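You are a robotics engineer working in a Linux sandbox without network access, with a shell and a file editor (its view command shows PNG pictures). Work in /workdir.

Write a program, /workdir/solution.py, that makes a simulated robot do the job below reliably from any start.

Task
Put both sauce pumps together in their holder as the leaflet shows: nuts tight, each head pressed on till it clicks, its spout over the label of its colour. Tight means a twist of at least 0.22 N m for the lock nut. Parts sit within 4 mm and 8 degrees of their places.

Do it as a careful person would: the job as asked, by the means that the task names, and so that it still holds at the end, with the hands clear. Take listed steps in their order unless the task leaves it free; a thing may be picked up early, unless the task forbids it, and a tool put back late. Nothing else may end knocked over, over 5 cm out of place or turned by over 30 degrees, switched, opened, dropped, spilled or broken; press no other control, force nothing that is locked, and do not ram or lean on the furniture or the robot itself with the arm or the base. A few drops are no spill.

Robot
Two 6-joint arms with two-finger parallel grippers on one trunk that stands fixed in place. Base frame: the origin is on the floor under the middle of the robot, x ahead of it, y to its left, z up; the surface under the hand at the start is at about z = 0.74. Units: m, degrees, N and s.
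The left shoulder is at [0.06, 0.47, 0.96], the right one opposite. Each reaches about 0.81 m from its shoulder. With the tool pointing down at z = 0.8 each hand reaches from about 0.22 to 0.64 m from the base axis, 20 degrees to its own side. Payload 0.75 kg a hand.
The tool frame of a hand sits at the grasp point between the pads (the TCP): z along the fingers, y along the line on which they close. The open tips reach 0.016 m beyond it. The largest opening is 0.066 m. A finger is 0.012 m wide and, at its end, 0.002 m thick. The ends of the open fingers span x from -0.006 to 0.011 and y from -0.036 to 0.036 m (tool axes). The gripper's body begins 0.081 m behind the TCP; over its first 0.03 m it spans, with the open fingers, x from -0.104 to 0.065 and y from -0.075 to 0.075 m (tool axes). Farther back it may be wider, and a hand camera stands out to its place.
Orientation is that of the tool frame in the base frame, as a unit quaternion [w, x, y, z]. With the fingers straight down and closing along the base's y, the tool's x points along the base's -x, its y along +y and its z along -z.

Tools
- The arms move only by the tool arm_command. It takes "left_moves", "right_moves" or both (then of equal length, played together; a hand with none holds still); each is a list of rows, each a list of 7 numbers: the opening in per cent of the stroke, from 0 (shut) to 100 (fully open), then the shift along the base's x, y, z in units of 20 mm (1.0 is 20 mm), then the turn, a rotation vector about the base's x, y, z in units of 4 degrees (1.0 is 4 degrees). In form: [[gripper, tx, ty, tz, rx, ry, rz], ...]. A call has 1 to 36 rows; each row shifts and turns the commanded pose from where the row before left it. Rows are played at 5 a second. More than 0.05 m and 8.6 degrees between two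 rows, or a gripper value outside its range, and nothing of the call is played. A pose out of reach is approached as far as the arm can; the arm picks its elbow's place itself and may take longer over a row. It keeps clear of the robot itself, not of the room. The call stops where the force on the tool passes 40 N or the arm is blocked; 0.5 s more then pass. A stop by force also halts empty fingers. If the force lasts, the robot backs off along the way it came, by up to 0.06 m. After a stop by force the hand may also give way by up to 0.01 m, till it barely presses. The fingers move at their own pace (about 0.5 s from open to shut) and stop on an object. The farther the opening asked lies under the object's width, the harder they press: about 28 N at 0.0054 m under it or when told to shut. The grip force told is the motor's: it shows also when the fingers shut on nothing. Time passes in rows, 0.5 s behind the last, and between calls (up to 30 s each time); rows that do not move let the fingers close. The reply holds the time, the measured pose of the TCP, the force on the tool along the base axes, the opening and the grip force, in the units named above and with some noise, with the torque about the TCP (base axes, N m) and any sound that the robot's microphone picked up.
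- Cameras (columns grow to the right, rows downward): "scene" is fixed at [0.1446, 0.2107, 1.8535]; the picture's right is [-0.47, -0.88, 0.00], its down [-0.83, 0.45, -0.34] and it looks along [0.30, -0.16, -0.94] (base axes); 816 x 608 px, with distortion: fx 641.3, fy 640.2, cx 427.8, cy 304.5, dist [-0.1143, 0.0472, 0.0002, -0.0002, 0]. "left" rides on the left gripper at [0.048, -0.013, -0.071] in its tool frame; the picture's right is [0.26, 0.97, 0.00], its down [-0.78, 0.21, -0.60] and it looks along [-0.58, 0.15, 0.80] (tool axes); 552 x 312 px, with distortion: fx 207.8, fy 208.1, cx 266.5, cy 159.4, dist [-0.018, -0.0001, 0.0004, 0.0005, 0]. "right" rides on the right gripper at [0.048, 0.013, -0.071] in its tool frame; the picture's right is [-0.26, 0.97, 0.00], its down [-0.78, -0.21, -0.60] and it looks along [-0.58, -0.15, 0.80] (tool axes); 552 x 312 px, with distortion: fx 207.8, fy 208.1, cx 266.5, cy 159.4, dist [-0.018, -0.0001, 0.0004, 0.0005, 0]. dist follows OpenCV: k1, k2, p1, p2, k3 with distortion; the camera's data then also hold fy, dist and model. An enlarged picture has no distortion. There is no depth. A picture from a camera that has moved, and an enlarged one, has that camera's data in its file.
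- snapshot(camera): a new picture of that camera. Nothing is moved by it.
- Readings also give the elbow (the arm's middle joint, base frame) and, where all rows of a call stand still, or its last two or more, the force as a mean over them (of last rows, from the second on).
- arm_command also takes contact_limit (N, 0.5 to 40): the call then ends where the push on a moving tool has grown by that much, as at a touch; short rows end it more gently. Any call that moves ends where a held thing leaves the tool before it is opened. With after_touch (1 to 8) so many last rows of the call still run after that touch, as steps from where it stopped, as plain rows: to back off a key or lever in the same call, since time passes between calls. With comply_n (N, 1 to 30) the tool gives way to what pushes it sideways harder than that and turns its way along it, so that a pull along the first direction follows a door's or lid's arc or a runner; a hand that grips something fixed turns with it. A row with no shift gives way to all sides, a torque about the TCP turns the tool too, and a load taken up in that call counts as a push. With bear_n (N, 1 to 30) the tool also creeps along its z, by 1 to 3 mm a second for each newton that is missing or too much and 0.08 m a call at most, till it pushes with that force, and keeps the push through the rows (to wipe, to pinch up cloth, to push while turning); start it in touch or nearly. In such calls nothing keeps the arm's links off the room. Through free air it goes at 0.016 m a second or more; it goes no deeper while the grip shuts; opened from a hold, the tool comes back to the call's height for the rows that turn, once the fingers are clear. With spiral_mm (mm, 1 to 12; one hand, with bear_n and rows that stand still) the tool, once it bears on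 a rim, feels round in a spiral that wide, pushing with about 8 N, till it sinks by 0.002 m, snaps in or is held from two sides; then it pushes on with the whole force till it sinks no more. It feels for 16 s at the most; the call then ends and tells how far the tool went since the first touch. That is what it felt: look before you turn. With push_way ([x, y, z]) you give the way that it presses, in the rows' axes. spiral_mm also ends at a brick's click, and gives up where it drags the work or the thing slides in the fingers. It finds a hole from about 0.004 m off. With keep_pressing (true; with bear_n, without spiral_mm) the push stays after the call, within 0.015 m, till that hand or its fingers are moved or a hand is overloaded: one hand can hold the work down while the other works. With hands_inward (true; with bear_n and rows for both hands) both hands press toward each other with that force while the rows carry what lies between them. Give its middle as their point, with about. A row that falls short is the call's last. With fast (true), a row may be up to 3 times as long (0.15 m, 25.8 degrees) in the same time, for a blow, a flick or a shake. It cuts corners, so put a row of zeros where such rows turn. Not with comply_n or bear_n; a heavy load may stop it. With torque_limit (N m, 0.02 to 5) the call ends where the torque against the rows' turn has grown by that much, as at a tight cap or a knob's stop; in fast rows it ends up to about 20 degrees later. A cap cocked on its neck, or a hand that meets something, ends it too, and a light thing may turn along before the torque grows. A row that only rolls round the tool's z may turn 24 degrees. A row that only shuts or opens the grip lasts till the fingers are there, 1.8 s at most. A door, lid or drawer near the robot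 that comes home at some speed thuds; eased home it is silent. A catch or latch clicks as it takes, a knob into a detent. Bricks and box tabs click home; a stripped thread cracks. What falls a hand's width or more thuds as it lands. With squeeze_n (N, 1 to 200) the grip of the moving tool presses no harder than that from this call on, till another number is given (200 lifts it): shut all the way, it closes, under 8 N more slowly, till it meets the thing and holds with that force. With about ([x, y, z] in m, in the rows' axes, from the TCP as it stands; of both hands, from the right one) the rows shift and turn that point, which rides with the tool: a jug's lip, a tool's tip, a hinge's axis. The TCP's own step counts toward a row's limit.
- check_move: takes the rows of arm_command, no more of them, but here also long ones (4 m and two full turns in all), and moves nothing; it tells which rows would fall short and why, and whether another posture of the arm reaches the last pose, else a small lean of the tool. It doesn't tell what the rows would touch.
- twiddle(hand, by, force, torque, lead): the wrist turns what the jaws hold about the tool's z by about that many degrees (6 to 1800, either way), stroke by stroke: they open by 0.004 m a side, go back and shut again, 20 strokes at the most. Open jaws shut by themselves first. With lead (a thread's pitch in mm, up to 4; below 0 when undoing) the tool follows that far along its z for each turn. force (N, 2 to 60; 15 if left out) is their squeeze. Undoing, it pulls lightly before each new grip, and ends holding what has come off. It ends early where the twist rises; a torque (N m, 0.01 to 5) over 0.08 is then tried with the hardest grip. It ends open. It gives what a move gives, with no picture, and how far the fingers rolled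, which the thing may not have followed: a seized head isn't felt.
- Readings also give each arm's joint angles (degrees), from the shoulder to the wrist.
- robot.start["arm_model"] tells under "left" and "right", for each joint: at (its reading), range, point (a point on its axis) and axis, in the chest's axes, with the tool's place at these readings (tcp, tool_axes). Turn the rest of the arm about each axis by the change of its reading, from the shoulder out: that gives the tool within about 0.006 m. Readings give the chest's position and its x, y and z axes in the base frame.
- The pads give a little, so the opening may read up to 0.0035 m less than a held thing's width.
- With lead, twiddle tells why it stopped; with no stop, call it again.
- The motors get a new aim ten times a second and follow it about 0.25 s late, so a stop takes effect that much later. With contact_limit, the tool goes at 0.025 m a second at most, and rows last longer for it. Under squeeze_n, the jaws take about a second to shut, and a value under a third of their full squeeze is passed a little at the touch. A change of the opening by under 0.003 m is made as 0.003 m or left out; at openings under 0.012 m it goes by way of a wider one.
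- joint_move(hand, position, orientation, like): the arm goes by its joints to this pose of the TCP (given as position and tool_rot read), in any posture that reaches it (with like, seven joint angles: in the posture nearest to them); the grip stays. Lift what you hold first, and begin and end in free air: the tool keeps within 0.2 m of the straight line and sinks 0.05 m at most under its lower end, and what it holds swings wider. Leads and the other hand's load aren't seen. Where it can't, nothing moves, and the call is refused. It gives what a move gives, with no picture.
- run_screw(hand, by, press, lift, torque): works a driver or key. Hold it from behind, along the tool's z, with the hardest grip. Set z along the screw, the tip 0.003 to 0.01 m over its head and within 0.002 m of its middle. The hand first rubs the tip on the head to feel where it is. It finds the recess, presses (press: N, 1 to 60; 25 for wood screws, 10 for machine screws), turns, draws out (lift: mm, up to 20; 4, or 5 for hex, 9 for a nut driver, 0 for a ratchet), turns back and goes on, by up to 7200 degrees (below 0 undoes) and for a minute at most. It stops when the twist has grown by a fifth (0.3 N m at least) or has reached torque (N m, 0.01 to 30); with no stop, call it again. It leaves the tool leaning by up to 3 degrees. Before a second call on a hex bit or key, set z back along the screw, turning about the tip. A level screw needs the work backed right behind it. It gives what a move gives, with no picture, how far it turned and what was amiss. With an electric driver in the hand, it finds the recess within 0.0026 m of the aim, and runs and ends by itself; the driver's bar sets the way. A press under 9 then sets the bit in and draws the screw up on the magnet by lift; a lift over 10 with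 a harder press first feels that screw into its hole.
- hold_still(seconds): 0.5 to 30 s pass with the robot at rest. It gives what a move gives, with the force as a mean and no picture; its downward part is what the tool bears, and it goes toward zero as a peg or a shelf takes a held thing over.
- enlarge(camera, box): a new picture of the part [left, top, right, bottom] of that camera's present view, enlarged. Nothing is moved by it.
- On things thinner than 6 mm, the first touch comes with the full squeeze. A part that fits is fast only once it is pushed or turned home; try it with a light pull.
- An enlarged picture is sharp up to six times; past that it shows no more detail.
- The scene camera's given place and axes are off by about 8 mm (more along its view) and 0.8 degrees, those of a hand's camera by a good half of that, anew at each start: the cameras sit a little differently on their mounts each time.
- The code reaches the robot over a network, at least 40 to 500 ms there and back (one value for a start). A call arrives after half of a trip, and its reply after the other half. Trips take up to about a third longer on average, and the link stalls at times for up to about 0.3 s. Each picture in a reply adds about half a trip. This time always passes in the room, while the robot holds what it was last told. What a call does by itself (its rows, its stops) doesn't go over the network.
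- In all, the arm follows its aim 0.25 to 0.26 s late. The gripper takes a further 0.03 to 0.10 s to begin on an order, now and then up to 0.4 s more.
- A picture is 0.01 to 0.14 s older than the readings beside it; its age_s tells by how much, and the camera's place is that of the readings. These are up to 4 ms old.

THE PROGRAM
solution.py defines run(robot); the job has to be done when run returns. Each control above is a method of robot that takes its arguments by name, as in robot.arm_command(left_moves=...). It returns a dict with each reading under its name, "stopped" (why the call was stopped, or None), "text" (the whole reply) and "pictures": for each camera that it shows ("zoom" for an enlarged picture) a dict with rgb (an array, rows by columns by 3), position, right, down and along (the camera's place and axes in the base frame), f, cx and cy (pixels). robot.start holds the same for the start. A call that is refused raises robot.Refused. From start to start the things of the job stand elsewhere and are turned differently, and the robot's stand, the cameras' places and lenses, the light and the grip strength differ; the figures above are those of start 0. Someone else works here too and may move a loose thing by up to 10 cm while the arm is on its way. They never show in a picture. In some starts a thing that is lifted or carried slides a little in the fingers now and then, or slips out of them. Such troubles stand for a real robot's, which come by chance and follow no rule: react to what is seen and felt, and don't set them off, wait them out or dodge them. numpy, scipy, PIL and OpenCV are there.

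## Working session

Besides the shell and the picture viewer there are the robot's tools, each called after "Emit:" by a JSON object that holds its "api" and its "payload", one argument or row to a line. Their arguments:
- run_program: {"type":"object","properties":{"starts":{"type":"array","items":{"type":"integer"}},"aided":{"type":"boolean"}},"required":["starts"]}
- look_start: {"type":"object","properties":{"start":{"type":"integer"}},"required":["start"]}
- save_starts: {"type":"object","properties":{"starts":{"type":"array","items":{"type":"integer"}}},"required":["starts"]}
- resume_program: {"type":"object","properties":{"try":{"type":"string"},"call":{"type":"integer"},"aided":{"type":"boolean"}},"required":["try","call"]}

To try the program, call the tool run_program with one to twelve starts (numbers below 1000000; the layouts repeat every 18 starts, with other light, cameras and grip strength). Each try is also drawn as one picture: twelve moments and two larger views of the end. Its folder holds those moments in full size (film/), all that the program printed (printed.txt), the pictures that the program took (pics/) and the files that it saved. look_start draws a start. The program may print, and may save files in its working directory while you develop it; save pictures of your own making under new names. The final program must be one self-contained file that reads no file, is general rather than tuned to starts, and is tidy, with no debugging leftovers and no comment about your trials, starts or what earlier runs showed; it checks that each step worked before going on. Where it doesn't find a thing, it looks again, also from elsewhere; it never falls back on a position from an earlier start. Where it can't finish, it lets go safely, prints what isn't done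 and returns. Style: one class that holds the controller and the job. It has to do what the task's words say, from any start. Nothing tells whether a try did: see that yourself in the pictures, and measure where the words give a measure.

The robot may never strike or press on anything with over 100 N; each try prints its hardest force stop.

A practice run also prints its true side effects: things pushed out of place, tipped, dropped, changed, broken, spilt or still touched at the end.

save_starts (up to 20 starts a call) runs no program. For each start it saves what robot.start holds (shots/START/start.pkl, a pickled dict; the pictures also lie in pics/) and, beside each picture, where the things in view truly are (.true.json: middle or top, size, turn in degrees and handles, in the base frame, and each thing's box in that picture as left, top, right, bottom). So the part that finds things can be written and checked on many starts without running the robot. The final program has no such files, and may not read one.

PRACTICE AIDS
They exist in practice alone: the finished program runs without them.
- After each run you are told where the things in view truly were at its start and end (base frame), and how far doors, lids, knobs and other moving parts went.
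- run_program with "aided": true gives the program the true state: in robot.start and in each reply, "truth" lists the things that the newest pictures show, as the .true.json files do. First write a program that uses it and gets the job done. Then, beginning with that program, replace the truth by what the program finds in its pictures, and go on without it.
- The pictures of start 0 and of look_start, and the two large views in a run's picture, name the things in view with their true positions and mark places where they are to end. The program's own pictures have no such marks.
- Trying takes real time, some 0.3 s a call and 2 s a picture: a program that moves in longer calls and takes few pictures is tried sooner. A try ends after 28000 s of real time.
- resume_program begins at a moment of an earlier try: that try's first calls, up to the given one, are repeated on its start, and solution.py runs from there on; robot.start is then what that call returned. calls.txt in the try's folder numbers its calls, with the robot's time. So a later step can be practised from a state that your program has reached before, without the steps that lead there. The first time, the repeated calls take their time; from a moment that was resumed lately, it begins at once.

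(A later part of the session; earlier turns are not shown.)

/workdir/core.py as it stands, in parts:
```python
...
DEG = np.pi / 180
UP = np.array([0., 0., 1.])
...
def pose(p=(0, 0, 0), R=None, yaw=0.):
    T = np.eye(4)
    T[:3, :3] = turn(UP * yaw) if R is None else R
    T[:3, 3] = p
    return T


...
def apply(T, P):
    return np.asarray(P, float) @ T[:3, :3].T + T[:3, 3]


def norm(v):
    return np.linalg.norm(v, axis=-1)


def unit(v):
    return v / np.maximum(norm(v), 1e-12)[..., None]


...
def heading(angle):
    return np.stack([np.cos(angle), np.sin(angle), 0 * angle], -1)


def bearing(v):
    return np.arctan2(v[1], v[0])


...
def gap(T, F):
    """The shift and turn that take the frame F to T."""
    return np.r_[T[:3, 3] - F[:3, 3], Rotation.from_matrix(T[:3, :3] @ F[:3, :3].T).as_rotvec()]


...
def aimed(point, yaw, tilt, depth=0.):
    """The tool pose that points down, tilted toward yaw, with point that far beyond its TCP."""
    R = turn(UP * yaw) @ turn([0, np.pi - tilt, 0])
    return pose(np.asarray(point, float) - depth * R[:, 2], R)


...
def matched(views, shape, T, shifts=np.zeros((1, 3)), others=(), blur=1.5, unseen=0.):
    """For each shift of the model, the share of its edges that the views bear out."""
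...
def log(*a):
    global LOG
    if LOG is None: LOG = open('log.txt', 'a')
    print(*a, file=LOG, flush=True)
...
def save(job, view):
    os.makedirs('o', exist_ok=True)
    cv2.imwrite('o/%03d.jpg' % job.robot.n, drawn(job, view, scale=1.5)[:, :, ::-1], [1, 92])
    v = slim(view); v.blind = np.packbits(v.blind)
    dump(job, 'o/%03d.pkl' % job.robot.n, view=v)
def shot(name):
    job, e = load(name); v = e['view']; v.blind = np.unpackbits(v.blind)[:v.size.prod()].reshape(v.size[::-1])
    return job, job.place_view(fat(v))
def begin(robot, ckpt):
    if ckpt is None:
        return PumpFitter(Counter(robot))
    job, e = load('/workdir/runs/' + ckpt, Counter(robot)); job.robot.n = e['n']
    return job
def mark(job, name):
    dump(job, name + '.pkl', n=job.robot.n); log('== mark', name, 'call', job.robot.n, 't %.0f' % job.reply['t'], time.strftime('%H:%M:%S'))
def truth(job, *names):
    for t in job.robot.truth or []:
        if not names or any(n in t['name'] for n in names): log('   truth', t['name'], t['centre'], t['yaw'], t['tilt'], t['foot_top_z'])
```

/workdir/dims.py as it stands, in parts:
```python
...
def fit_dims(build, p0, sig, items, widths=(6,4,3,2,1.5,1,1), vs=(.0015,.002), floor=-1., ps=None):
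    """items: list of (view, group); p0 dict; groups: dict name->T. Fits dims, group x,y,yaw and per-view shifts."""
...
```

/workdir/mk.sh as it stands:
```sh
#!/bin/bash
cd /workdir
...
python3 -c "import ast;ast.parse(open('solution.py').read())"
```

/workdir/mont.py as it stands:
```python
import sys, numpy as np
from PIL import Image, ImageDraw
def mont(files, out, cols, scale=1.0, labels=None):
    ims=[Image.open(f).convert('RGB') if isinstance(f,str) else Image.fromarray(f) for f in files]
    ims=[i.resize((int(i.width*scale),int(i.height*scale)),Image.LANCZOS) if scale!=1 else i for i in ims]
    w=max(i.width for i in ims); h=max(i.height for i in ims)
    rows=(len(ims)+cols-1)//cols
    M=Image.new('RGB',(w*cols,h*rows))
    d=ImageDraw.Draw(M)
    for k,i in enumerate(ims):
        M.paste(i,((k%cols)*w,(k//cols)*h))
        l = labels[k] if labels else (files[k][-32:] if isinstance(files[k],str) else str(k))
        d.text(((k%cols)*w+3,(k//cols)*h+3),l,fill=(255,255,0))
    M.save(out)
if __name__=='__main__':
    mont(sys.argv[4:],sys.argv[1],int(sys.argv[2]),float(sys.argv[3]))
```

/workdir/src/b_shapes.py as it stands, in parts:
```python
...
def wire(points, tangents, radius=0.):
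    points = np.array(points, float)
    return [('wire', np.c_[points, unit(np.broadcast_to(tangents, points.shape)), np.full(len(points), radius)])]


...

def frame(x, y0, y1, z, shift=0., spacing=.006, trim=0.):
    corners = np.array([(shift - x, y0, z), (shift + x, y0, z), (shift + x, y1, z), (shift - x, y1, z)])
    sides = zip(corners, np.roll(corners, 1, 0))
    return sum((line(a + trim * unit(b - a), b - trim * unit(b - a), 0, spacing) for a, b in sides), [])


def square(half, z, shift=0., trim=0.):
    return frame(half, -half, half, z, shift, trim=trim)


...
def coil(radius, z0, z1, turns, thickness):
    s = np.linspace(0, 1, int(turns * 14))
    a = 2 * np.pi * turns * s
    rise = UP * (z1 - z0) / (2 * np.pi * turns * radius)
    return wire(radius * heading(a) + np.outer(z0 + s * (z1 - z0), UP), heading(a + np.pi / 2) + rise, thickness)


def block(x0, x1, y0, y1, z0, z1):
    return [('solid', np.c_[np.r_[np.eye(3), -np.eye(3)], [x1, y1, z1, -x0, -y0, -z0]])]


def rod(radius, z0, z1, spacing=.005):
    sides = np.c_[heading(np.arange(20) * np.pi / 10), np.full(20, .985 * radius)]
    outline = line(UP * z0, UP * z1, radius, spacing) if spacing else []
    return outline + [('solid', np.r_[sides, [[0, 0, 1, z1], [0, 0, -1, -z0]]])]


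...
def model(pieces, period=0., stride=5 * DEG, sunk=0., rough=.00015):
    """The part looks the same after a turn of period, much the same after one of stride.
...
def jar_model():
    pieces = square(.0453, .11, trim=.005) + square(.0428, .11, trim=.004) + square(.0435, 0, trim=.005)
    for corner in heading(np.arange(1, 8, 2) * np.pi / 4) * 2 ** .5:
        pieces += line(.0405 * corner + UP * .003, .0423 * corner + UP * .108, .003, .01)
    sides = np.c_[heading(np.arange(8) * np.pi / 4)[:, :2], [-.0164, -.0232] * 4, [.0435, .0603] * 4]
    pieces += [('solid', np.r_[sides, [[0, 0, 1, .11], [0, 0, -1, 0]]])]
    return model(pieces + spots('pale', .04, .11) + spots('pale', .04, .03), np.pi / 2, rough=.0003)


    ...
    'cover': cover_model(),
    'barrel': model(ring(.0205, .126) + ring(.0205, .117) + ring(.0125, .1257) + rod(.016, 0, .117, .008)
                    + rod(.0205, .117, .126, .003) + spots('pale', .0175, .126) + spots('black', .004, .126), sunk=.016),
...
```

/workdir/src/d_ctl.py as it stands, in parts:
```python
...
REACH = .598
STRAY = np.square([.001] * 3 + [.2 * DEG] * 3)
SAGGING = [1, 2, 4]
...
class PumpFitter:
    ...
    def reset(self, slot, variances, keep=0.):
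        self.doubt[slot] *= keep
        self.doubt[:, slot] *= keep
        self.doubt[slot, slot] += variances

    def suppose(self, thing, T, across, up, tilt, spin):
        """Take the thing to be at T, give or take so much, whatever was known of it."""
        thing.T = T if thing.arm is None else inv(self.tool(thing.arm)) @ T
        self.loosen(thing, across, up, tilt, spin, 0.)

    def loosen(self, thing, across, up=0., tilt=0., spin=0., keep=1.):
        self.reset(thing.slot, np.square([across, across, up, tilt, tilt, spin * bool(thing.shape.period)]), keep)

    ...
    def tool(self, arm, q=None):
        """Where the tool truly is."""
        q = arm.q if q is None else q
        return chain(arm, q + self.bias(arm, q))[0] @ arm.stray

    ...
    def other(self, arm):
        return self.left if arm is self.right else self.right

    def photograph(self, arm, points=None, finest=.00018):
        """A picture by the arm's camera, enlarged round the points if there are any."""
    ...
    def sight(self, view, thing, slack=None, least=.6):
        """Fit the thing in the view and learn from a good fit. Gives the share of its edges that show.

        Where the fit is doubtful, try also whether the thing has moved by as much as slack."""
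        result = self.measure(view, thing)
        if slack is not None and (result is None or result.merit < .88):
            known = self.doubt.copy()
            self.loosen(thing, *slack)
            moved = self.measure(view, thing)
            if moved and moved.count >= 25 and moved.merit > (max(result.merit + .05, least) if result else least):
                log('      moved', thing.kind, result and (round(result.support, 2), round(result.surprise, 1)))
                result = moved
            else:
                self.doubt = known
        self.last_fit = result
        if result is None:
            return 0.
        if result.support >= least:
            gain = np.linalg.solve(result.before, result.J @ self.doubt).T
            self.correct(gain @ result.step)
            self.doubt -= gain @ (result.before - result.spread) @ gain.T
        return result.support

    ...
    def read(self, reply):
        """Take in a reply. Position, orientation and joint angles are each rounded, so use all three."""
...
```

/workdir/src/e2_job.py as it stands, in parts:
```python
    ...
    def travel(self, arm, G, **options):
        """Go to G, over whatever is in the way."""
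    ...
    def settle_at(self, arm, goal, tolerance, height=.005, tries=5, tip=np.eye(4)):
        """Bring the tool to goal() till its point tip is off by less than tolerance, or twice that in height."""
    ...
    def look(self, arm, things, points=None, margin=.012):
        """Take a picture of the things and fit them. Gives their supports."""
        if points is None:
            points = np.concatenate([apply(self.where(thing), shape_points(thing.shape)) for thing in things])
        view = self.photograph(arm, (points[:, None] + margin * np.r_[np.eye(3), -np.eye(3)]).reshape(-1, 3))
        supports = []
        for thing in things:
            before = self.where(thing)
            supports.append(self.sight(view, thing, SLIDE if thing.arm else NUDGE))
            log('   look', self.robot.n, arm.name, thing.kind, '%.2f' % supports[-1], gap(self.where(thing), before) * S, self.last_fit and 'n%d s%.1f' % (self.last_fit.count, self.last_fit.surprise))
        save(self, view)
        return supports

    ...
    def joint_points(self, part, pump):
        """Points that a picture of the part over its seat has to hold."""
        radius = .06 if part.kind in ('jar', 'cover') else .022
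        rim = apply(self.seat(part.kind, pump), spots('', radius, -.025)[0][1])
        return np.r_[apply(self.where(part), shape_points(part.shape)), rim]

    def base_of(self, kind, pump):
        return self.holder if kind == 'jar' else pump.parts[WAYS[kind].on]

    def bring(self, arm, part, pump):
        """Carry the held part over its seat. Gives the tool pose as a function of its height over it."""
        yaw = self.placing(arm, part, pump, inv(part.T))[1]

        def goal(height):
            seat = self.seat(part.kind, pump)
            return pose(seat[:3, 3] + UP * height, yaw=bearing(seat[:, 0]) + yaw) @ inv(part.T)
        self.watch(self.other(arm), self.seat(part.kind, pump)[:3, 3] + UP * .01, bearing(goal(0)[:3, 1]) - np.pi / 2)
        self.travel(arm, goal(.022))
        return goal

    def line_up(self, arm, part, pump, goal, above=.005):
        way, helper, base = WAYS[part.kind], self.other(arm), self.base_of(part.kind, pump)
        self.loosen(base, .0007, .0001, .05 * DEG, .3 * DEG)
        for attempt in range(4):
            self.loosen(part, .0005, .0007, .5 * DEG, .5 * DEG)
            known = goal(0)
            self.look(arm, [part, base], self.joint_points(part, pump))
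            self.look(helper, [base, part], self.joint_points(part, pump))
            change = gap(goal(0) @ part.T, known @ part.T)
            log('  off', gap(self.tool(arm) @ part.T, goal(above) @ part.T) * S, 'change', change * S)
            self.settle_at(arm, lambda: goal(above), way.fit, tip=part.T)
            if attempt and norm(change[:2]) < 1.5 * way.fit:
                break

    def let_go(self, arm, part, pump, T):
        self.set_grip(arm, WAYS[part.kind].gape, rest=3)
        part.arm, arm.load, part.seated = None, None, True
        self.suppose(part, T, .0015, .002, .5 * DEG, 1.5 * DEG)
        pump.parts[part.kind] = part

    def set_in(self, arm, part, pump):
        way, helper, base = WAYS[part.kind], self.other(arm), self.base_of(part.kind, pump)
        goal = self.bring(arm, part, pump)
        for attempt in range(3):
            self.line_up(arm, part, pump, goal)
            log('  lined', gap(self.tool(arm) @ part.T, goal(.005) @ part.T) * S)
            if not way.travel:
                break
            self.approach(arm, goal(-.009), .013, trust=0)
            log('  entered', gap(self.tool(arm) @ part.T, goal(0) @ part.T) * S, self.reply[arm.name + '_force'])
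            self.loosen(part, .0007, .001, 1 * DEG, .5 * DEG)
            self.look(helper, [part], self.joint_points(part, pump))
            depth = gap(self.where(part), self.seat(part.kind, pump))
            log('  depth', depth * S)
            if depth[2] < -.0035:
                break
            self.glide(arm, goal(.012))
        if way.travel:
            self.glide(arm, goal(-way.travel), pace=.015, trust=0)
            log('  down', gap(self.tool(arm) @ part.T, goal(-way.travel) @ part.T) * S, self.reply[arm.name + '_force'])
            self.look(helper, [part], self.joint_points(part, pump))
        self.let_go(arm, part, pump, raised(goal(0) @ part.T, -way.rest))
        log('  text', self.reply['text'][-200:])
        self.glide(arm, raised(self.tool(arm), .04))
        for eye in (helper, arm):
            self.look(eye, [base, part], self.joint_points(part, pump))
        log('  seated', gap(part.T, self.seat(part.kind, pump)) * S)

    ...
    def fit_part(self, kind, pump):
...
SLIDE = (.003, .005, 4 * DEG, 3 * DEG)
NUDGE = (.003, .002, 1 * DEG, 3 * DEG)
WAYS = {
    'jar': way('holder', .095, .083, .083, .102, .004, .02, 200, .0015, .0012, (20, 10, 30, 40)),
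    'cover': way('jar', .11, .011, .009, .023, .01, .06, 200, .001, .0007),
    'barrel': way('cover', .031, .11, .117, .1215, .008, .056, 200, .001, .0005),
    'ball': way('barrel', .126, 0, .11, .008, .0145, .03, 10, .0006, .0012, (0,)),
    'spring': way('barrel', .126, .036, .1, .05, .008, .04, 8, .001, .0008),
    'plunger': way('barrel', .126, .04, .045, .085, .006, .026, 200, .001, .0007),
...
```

View /workdir/v/a.png

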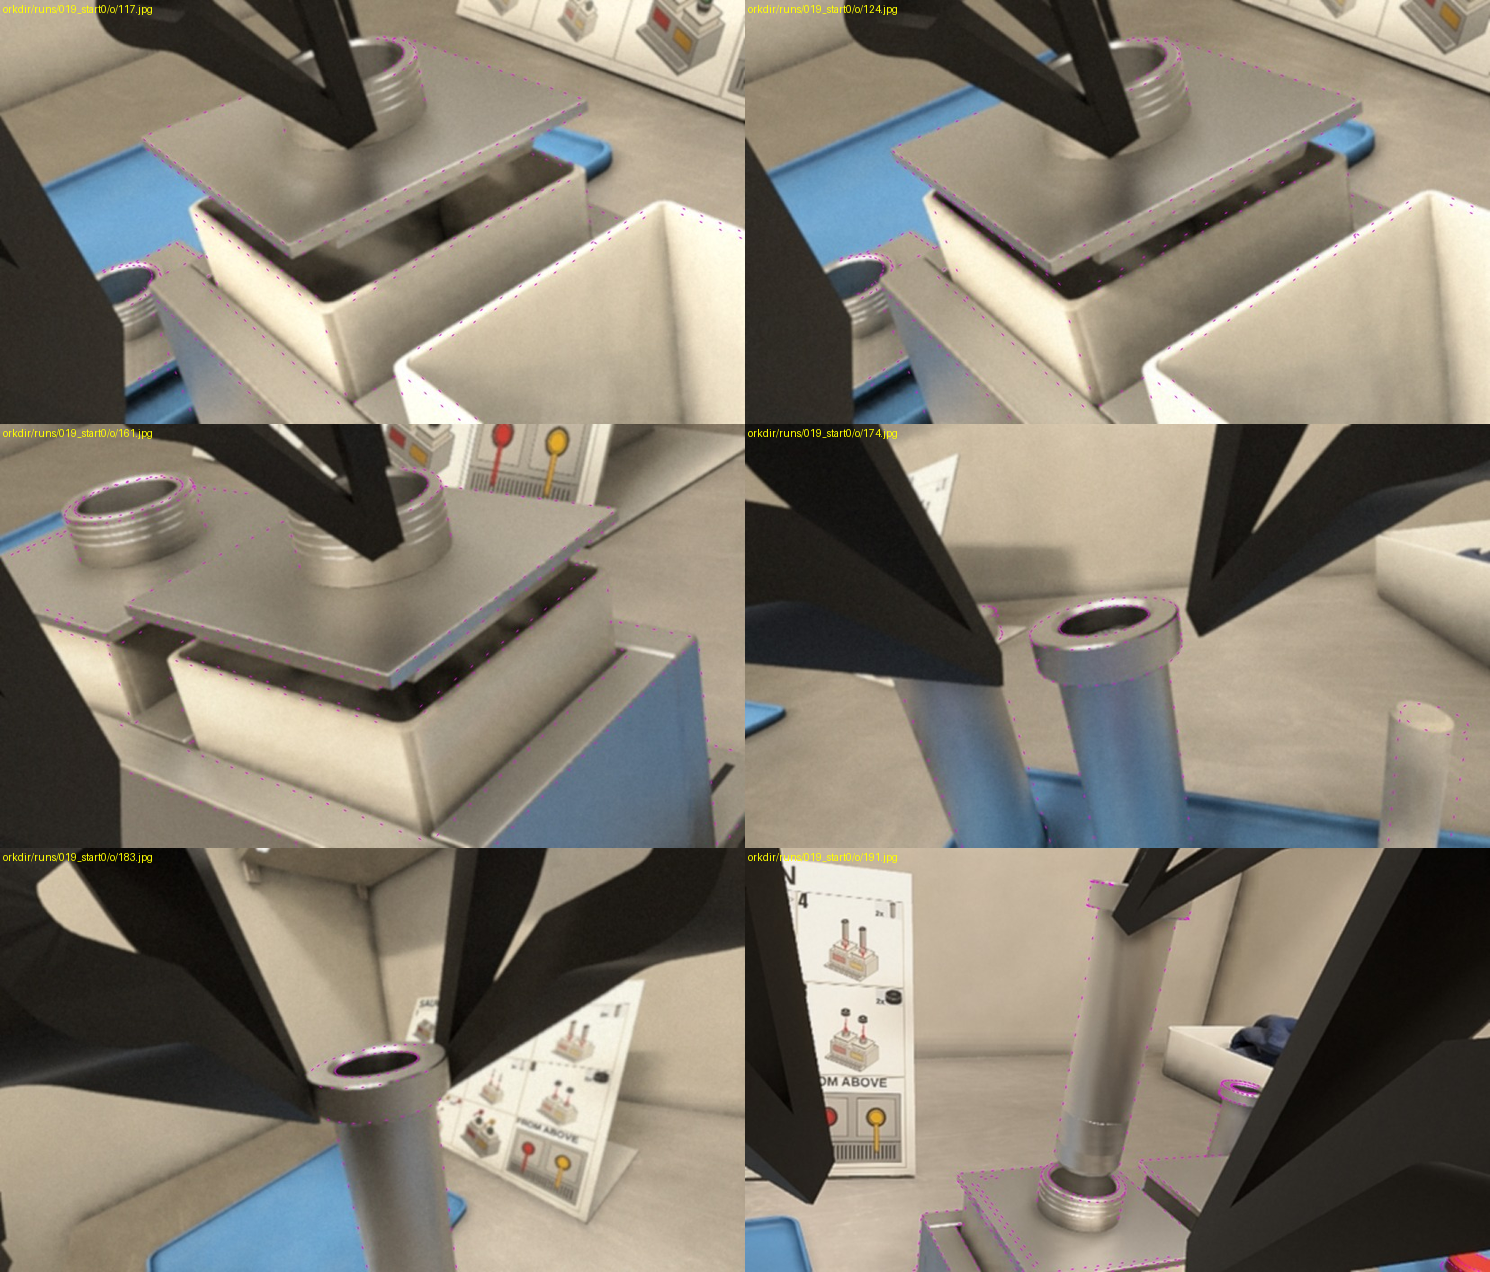

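```bash
cd /workdir && python3 - <<'E'
s=open('src/b_shapes.py').read()
s=s.replace("pieces = square(.0453, .11, trim=.005) + square(.0428, .11, trim=.004) + square(.0435, 0, trim=.005)","pieces = square(.044, .1088, trim=.004, radius=.0013) + square(.0435, 0, trim=.005)\n    pieces += block(-.047, .047, -.047, .047, .106, .1086)")
s=s.replace("np.r_[sides, [[0, 0, 1, .11], [0, 0, -1, 0]]]","np.r_[sides, [[0, 0, 1, .108], [0, 0, -1, 0]]]")
s=s.replace("shift=0., spacing=.006, trim=0.):","shift=0., spacing=.006, trim=0., radius=0.):").replace("b - trim * unit(b - a), 0, spacing)","b - trim * unit(b - a), radius, spacing)")
s=s.replace("def square(half, z, shift=0., trim=0.):\n    return frame(half, -half, half, z, shift, trim=trim)","def square(half, z, shift=0., **options):\n    return frame(half, -half, half, z, shift, **options)")
s=s.replace("rod(.016, 0, .117, .008)","rod(.016, .005, .117, .008) + rod(.013, 0, .005, 0)")
open('src/b_shapes.py','w').write(s)
s=open('src/d_ctl.py').read()
s=s.replace("STRAY = np.square([.001] * 3 + [.2 * DEG] * 3)","STRAY = np.square([.0015] * 3 + [.3 * DEG] * 3)")
s=s.replace('''            self.loosen(thing, *slack)
''','''            self.loosen(thing, *slack)
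            if thing.arm is not view.arm:
                self.reset(view.arm.stray_slot, 2 * STRAY, 1.)
''')
open('src/d_ctl.py','w').write(s)
s=open('src/e2_job.py').read()
s=s.replace("SLIDE if thing.arm else NUDGE","SLIDE if thing.arm is arm else STILL if thing.arm else NUDGE")
s=s.replace("NUDGE = (","STILL = (.0005, .0005, 1 * DEG, .5 * DEG)\nNUDGE = (").replace("NUDGE = (.003, .002, 1 * DEG, 3 * DEG)","NUDGE = (.002, .0005, .3 * DEG, 2 * DEG)")
i=s.index("    def line_up(self"); j=s.index("    def let_go")
s=s[:i]+'''    def line_up(self, arm, part, pump, goal, above=.005):
        way, helper, base = WAYS[part.kind], self.other(arm), self.base_of(part.kind, pump)
        self.loosen(base, .0007, .0001, .05 * DEG, .3 * DEG)
        for attempt in range(3):
            self.loosen(part, .0005, .0007, .5 * DEG, .5 * DEG)
            known = goal(0)
            self.look(arm, [part, base], self.joint_points(part, pump))
            self.look(helper, [base, part], self.joint_points(part, pump))
            change = gap(goal(0) @ part.T, known @ part.T)
            log('  off', gap(self.tool(arm) @ part.T, goal(above) @ part.T) * S, 'change', change * S)
            self.settle_at(arm, lambda: goal(above), way.fit, tip=part.T)
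            if norm(change[:3]) < 2.5 * way.fit:
                break

'''+s[j:]
s=s.replace("self.travel(arm, goal(.022))","self.travel(arm, goal(.018))")
s=s.replace("        log('  text', self.reply['text'][-200:])\n","        log('  text', [l for l in self.reply['text'].split('\\n') if 'ound' in l or 'hear' in l], [k for k in self.reply if 'ound' in k])\n")
s=s.replace(".0015, .0012, (20",".0015, .0015, (20").replace("200, .001, .0007),\n    'barrel'","200, .0012, .001),\n    'barrel'").replace("200, .001, .0005)","200, .0012, .001)").replace("8, .001, .0008)","8, .001, .001)").replace("200, .001, .0007)","200, .001, .001)")
open('src/e2_job.py','w').write(s)
E
cat > src/x.py <<'E'
def run(robot):
    job = begin(robot, '019_start0/barrel1.pkl'); arm = job.right
    try:
        for a in (job.left, job.right): job.reset(a.offset_slot, (.3 * DEG) ** 2, 1.)
        for pump in job.pumps:
            for k, z in (('jar', .752), ('cover', .853), ('barrel', .768)):
                p = pump.parts[k]; job.suppose(p, pose((*p.T[:2, 3], z), yaw=bearing(p.T[:, 0])), .001, .0003, .2 * DEG, 1 * DEG)
        for t, P in zip(job.parts['spring'], ((.461, -.1965), (.4605, -.262))):
            job.suppose(t, pose((*P, .745)), .003, .0003, .2 * DEG, 1)
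        for t, yaws in zip(job.parts['spring'], ((0, 50), (-10, 40))):
            for yaw in yaws:
                G = aimed(t.T[:3, 3] + UP * .12 - heading(np.array(yaw * DEG)) * .04, yaw * DEG, 15 * DEG)
                job.travel(arm, G)
                save(job, job.photograph(arm, apply(t.T, t.shape.wires[:, :3] * 1.5 - UP * .01))); log('spring', job.robot.n)
        for kind in ('ball',):
            for i, pump in enumerate(job.pumps):
                job.fit_part(kind, pump); truth(job, kind); mark(job, kind + str(i))
    except Exception:
        log(traceback.format_exc())
E
./mk.sh; tail -2 runs/019_start0/calls.txt
```

```text
244 591.6 s enlarge
245 592.3 s enlarge
```

Emit:
{"api": "resume_program", "payload": {
  "try": "runs/019_start0",
  "call": 245,
  "aided": true
}}

```text
start 0: the program ran to its end; ended at 731 s after 54 calls; force stops 0; side effects: none; picture: runs/020_start0/film.png
truly, at the start (base frame, m): sauce pump holder middle [0.422, 0.013, 0.787], turned 85.0 degrees; square sauce jar middle [0.562, 0.402, 0.8], turned 143.0 degrees; jar cover middle [0.388, 0.397, 0.76], turned -92.0 degrees; pump barrel middle [0.535, -0.191, 0.808], turned -90.0 degrees; pump plunger middle [0.535, -0.326, 0.795], turned -90.0 degrees; return spring middle [0.46, -0.191, 0.775], turned -90.0 degrees; valve ball middle [0.39, -0.191, 0.753], turned -90.0 degrees; portion collar middle [0.315, -0.191, 0.752], turned -90.0 degrees; square sauce jar middle [0.533, 0.255, 0.8], turned -92.0 degrees; jar cover middle [0.368, 0.261, 0.76], turned 179.0 degrees; pump barrel middle [0.535, -0.256, 0.808], turned -90.0 degrees; pump plunger middle [0.572, -0.416, 0.795], turned -75.0 degrees; return spring middle [0.46, -0.256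, 0.775], turned -90.0 degrees; valve ball middle [0.39, -0.256, 0.753], turned -90.0 degrees; portion collar middle [0.315, -0.256, 0.752], turned -90.0 degrees; lock nut middle [0.45, -0.313, 0.757], turned -90.0 degrees
truly, at the end (base frame, m): sauce pump holder middle [0.422, 0.013, 0.787], turned 85.0 degrees; square sauce jar middle [0.402, 0.074, 0.807], turned 85.0 degrees; jar cover middle [0.403, 0.074, 0.868], turned -96.0 degrees; pump barrel middle [0.391, -0.045, 0.831], turned -66.0 degrees; pump plunger middle [0.535, -0.326, 0.795], turned -90.0 degrees; return spring middle [0.46, -0.191, 0.775], turned -90.0 degrees; valve ball middle [0.391, -0.045, 0.779], turned -24.0 degrees; portion collar middle [0.315, -0.191, 0.752], turned -90.0 degrees; square sauce jar middle [0.389, -0.044, 0.807], turned 175.0 degrees; jar cover middle [0.39, -0.046, 0.868], turned 175.0 degrees; pump barrel middle [0.403, 0.074, 0.831], turned -67.0 degrees; pump plunger middle [0.572, -0.416, 0.795], turned -75.0 degrees; valve ball middle [0.368, 0.012, 0.843], turned -7.0 degrees; portion collar middle [0.315, -0.256, 0.752], turned -90.0 degrees; red pump head middle [0.338, -0.32, 0.758], turned -90.0 degrees; lock nut middle [0.45, -0.391, 0.757], turned -90.0 degrees
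```

```bash
cd /workdir; cat runs/020*/log.txt | cut -c1-150
```

```text
spring 247
spring 249
spring 251
spring 253
  hold cost 112.8 tilt 0
   look 256 right ball 0.97 [-0.25  0.27 -0.01 -0.   -0.    0.  ] n32 s0.3
   look 258 right ball 0.90 [-0.07  0.09 -0.   -0.   -0.    0.  ] n32 s0.5
  at grasp [ 0.51  0.35  1.04 -0.01 -0.03 -0.03]
  shut 0.0147 8.1 [ 1.59  0.49  1.34  0.06 -0.21  0.09]
  lifted 0.0147
   look 266 right ball 1.00 [-0.04 -0.47 -0.23  0.12 -0.01  0.  ] n19 s0.4
   look 269 right ball 1.00 [-0.01  0.09 -0.07 -0.02 -0.    0.  ] n18 s0.2
   look 269 right barrel 0.73 [ 0.38  0.69 -0.   -0.11  0.13  0.  ] n31 s1.8
   look 270 left barrel 0.79 [-0.16 -0.02  0.   -0.   -0.02  0.  ] n85 s0.6
   look 270 left ball 0.00 [0. 0. 0. 0. 0. 0.] None
  off [-31.51 -56.38 -18.04  -0.52   0.45  -0.2 ] change [ 0.48  0.85  0.06  0.01  0.   -0.  ]
  lined [-34.64 -53.92 -20.62  -0.68   0.58  -0.33]
  text [] []
   look 278 left barrel 0.95 [-0.06  0.05  0.02  0.03  0.04 -0.  ] n47 s1.5
   look 278 left ball 0.00 [0. 0. 0. 0. 0. 0.] None
   look 279 right barrel 0.68 [-0.1  -0.2   0.02 -0.01 -0.    0.  ] n64 s1.7
   look 279 right ball 0.00 [0. 0. 0. 0. 0. 0.] None
  seated [   0.08    0.19 -110.04    0.11   -0.14   10.  ]
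   truth valve ball [0.39, -0.191, 0.753] -90.0 0 [0.745, 0.761]
   truth valve ball [0.368, 0.012, 0.843] -7.0 88 [0.831, 0.855]
== mark ball0 call 279 t 680 23:38:20
  hold cost 0.6 tilt 0
   look 281 right ball 1.00 [ 0.18 -0.47 -0.01  0.    0.   -0.  ] n32 s0.4
   look 283 right ball 0.96 [ 0. -0. -0. -0.  0. -0.] n32 s0.1
  at grasp [-0.14 -0.3  -0.34 -0.2  -0.19 -0.16]
  shut 0.0195 7.9 [ 1.24  0.28  0.45 -0.06 -0.32 -0.11]
  lifted 0.0147
   look 288 right ball 0.99 [-2.44  0.28 -1.14 -0.07 -0.6  -0.  ] n20 s2.1
   look 291 right ball 0.81 [-0.2  -0.18 -0.48  0.02 -0.03 -0.  ] n21 s0.9
   look 291 right barrel 0.65 [ 0.1  -0.79  0.06  0.06 -0.06  0.  ] n73 s1.8
   look 292 left barrel 0.81 [0.32 0.4  0.04 0.09 0.12 0.  ] n83 s1.8
   look 292 left ball 0.00 [0. 0. 0. 0. 0. 0.] None
  off [-0.02  3.31  6.07  0.09  1.48  0.34] change [ 0.74 -0.54  0.57 -0.02  0.02  0.  ]
  lined [ 0.4  -0.44 -1.75 -0.11  0.16 -0.41]
  text ['heard: thud'] []
   look 298 left barrel 0.88 [ 0.06 -0.06 -0.   -0.    0.02  0.  ] n45 s0.9
   look 298 left ball 0.00 [0. 0. 0. 0. 0. 0.] None
   look 299 right barrel 0.81 [-0.06 -0.11  0.02  0.03 -0.05 -0.  ] n79 s1.4
   look 299 right ball 0.00 [0. 0. 0. 0. 0. 0.] None
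  seated [   0.07    0.24 -110.02   -0.17   -0.08   30.  ]
   truth valve ball [0.391, -0.045, 0.779] -24.0 10 [0.77, 0.789]
   truth valve ball [0.368, 0.012, 0.843] -7.0 88 [0.831, 0.855]
== mark ball1 call 299 t 730 23:39:21
```

```bash
cd /workdir && cat > t2.py <<'E'
from dims import *
items=[]
for n,i in ((247,0),(249,0),(251,1),(253,1)):
    job,v=shot('runs/020_start0/o/%03d.pkl'%n); items.append((v,str(i),job.parts['spring'][i].T))
best=[]
g=np.arange(-.005,.0051,.0005); sf=np.stack(np.meshgrid(g,g,[-.001,0,.001]),-1).reshape(-1,3)
for turns in (7,7.5,8,8.5,9):
  for hand in (1,-1):
    for yaw in np.arange(0,360,20):
        sh=model(coil(.011,.001,.059,turns,.0009)); 
        if hand<0: sh.wires[:,[1,4]]*=-1
        m=[matched([v],sh,pose(yaw=0,p=T[:3,3])@pose(yaw=yaw*DEG),sf,(),1.5) for v,_,T in items]
        best.append((sum(x.max() for x in m),turns,hand,yaw,[sf[x.argmax()]*1e3 for x in m]))
best.sort(key=lambda b:-b[0])
for b in best[:4]: print(b)
_,turns,hand,yaw,sh=best[0]
def sp(R,z0,z1,t,r):
    s=np.linspace(0,1,112); a=2*np.pi*t*1000*s*hand
    return model(wire(R*heading(a)+np.outer(z0+s*(z1-z0),UP),hand*heading(a+np.pi/2)+UP*(z1-z0)/(2*np.pi*t*1000*R),r))
items=[(v,str(k),pose(T[:3,3]+s/1e3,yaw=yaw*DEG)) for k,((v,g,T),s) in enumerate(zip(items,sh))]
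ims=fit_dims(sp,dict(R=.011,z0=.001,z1=.059,t=turns/1000,r=.0009),dict(t=.0002,r=.0003),items,widths=(3,2,1.5,1,1))
mont(ims,'v/a.png',4)
E
python3 t2.py | sed 's/np.float64//g'
```

```text
((1.5764039110495802), 7.5, 1, np.int64(0), [array([4., 1., 1.]), array([2. , 4.5, 0. ]), array([3.5, 1. , 1. ]), array([2.5, 3. , 1. ])])
((1.5644630959591592), 7.5, 1, np.int64(200), [array([ 3.,  1., -1.]), array([1. , 2.5, 0. ]), array([ 2.5,  1.5, -1. ]), array([ 1.,  3., -1.])])
((1.5545124167171411), 7.5, 1, np.int64(280), [array([ 4.,  1., -1.]), array([ 1.5,  4. , -1. ]), array([3., 1., 0.]), array([ 2.5,  3. , -1. ])])
((1.5373366790689624), 7.5, 1, np.int64(20), [array([3.5, 1.5, 1. ]), array([2.5, 5. , 0. ]), array([4.5, 1. , 0. ]), array([2.5, 3. , 1. ])])
{'R': '11.23±0.12', 'z0': '1.46±1.55', 'z1': '58.39±1.29', 't': '7.42±0.13', 'r': '0.53±0.01'} [0.68 0.73 0.68 0.65]
0 [ 464.96 -195.31  746.  ] 0.15624005260637008 0.027963509797135196
1 [ 463.18 -192.01  745.01] -0.7870836671496803 0.03329628221829863
2 [ 463.86 -260.93  746.02] -1.1933286311781166 0.05109811521458665
3 [ 463.34 -258.3   745.97] 2.0350436824573417 0.06273747069693024
```

View /workdir/v/a.png

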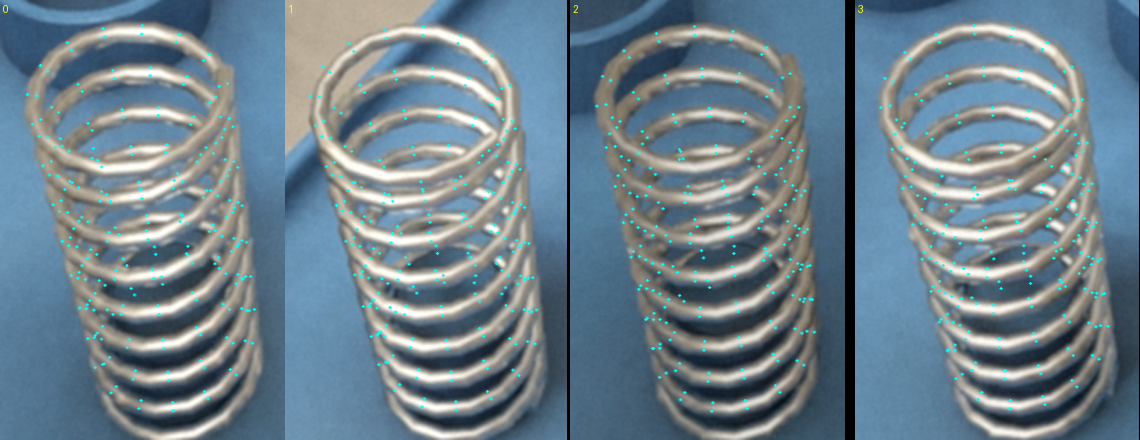

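```bash
cd /workdir && cat > t2.py <<'E'
from dims import *
items=[]
for n,i in ((247,0),(249,0),(251,1),(253,1)):
    job,v=shot('runs/020_start0/o/%03d.pkl'%n); items.append((v,str(i),job.parts['spring'][i].T))
def sp(R,z0,z1,e,r,n=9,k=1.):
    s=np.arange(n*14+1)/14; a=2*np.pi*s
    z=np.interp(s,[0,k,n-k,n],[z0,z0+e,z1-e,z1]); P=R*heading(a)+np.outer(z,UP)
    return model(wire(P,np.gradient(P,axis=0),r))
best=[]
g=np.arange(-.001,.0051,.0005); sf=np.stack(np.meshgrid(g,g,[-.001,0,.001]),-1).reshape(-1,3)
for n in (8,9,10):
  for k in (.5,.75,1.):
    for e in (.001,.002,.003,.004):
        sh=sp(.011,.001,.059,e,.001,n,k)
        m=[matched([v],sh,pose(T[:3,3],yaw=-np.pi/2),sf,(),1.5) for v,_,T in items]
        best.append((sum(x.max() for x in m),n,k,e,[sf[x.argmax()]*1e3 for x in m]))
best.sort(key=lambda b:-b[0])
for b in best[:4]: print(b)
_,n,k,e,sh=best[0]
items=[(v,str(j),pose(T[:3,3]+s/1e3,yaw=-np.pi/2)) for j,((v,g,T),s) in enumerate(zip(items,sh))]
ims=fit_dims(lambda **a: sp(n=n,k=k,**a),dict(R=.011,z0=.001,z1=.059,e=e,r=.001),dict(r=.00002),items,widths=(2,1.5,1,1),ps=[.002,.002,.0003,.002,.002,.05])
mont(ims,'v/a.png',4)
E
python3 t2.py | sed 's/np.float64//g'
```

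```text
((1.449057762687573), 10, 0.75, 0.003, [array([0.5, 1.5, 0. ]), array([-1. ,  1.5,  1. ]), array([0.5, 2. , 0. ]), array([1., 3., 1.])])
((1.4451335511555097), 10, 0.5, 0.003, [array([ 3.,  1., -1.]), array([-0.5,  2. ,  1. ]), array([1., 2., 0.]), array([2.5, 4.5, 1. ])])
((1.4303751034370975), 10, 0.5, 0.001, [array([-0.5,  1.5,  1. ]), array([2.5, 4. , 1. ]), array([ 1.,  2., -1.]), array([ 2.5,  4. , -1. ])])
((1.4270480545294784), 10, 0.5, 0.004, [array([ 3.,  1., -1.]), array([ 0.5,  3. , -1. ]), array([5., 1., 1.]), array([2. , 2.5, 1. ])])
{'R': '11.03±0.09', 'z0': '-0.24±1.28', 'z1': '59.26±0.93', 'e': '3.48±0.15', 'r': '0.97±0.01'} [0.56 0.58 0.52 0.59]
0 [ 461.8  -195.16  744.99] -90.31261899260532 0.03225907746925411
1 [ 460.21 -195.    746.01] -91.10246554971135 0.04299121212133058
2 [ 461.63 -260.08  744.97] -89.67346924909745 0.016417563903479464
3 [ 461.55 -259.18  746.01] -90.41475468572563 0.10190593056086857
```

View /workdir/v/a.png

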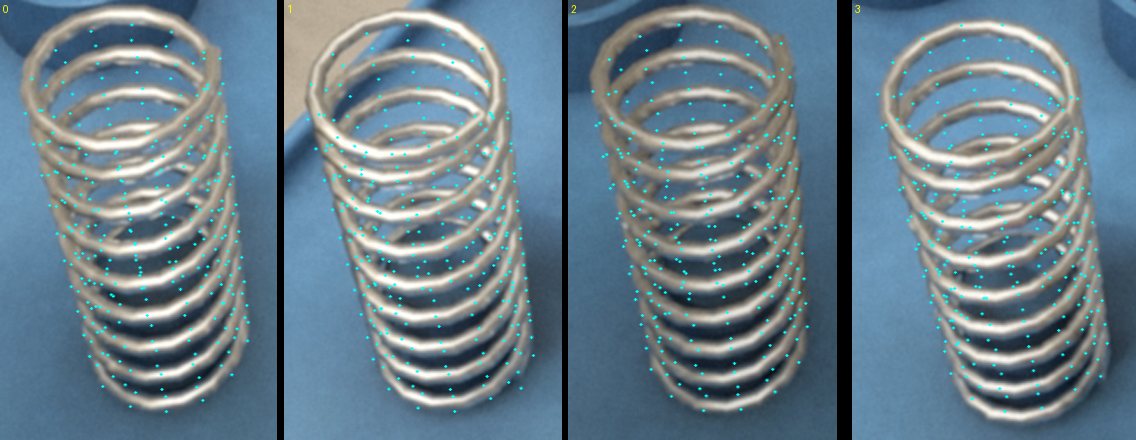

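```bash
cd /workdir && ls -la . src && wc -l src/*.py && cat mk.sh
```

```text
.:
total 21396
drwxr-xr-x  9 agent agent     4096 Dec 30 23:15 .
drwxr-xr-x 22 root  root      4096 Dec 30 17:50 ..
-rw-r--r--  1 agent agent    59132 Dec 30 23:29 core.py
-rw-r--r--  1 agent agent     2762 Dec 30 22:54 dims.py
-rw-r--r--  1 agent agent     1007 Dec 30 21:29 job.py
-rw-r--r--  1 agent agent     1127 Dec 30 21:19 kin.py
-rw-r--r--  1 agent agent     2719 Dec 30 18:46 lib0.py
-rwxr-xr-x  1 agent agent      218 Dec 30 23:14 m.sh
-rw-r--r--  1 agent agent      752 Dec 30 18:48 meas.py
-rwxr-xr-x  1 agent agent      391 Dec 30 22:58 mk.sh
-rw-r--r--  1 agent agent      818 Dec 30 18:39 mont.py
drwxr-xr-x  2 agent agent     4096 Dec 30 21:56 old
drwxr-xr-x  2 agent agent     4096 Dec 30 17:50 pics
drwxr-xr-x 22 agent agent     4096 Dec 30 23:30 runs
-rw-r--r--  1 agent agent 10840030 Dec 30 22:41 s0.pkl
-rw-r--r--  1 agent agent 10840500 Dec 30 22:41 s21.pkl
-rw-r--r--  1 agent agent     2789 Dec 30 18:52 shapes.py
drwxr-xr-x 32 agent agent     4096 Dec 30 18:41 shots
-rw-r--r--  1 agent agent    60288 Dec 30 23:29 solution.py
drwxr-xr-x  2 agent agent     4096 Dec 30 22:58 src
drwxr-xr-x  3 agent agent     4096 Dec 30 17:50 start0
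-rw-r--r--  1 agent agent     1513 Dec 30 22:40 t1.py
-rw-r--r--  1 agent agent     1117 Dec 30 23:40 t2.py
-rw-r--r--  1 agent agent      752 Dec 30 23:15 t3.py
drwxr-xr-x  2 agent agent     4096 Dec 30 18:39 v
-rw-r--r--  1 agent agent    11224 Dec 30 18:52 vis.py

src:
total 80
drwxr-xr-x 2 agent agent  4096 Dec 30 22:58 .
drwxr-xr-x 9 agent agent  4096 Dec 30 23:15 ..
-rw-r--r-- 1 agent agent  3990 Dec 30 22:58 a_geom.py
-rw-r--r-- 1 agent agent 10167 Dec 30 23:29 b_shapes.py
-rw-r--r-- 1 agent agent 10767 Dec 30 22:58 c_vision.py
-rw-r--r-- 1 agent agent 14651 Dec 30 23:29 d_ctl.py
-rw-r--r-- 1 agent agent  2960 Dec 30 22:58 dev.py
-rw-r--r-- 1 agent agent 13142 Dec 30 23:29 e2_job.py
-rw-r--r-- 1 agent agent  3455 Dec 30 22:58 e_job.py
-rw-r--r-- 1 agent agent  1156 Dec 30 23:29 x.py
  140 src/a_geom.py
  218 src/b_shapes.py
  217 src/c_vision.py
  289 src/d_ctl.py
   63 src/dev.py
  246 src/e2_job.py
   65 src/e_job.py
   19 src/x.py
 1257 total
#!/bin/bash
cd /workdir
if [ "$1" = final ]; then cat src/a_geom.py src/b_shapes.py src/c_vision.py src/d_ctl.py src/e_job.py src/e2_job.py src/f_run.py > solution.py
else cat src/a_geom.py src/b_shapes.py src/c_vision.py src/d_ctl.py src/e_job.py src/e2_job.py src/dev.py > core.py; cat core.py src/${1:-x}.py > solution.py; fi
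python3 -c "import ast;ast.parse(open('solution.py').read())"
```

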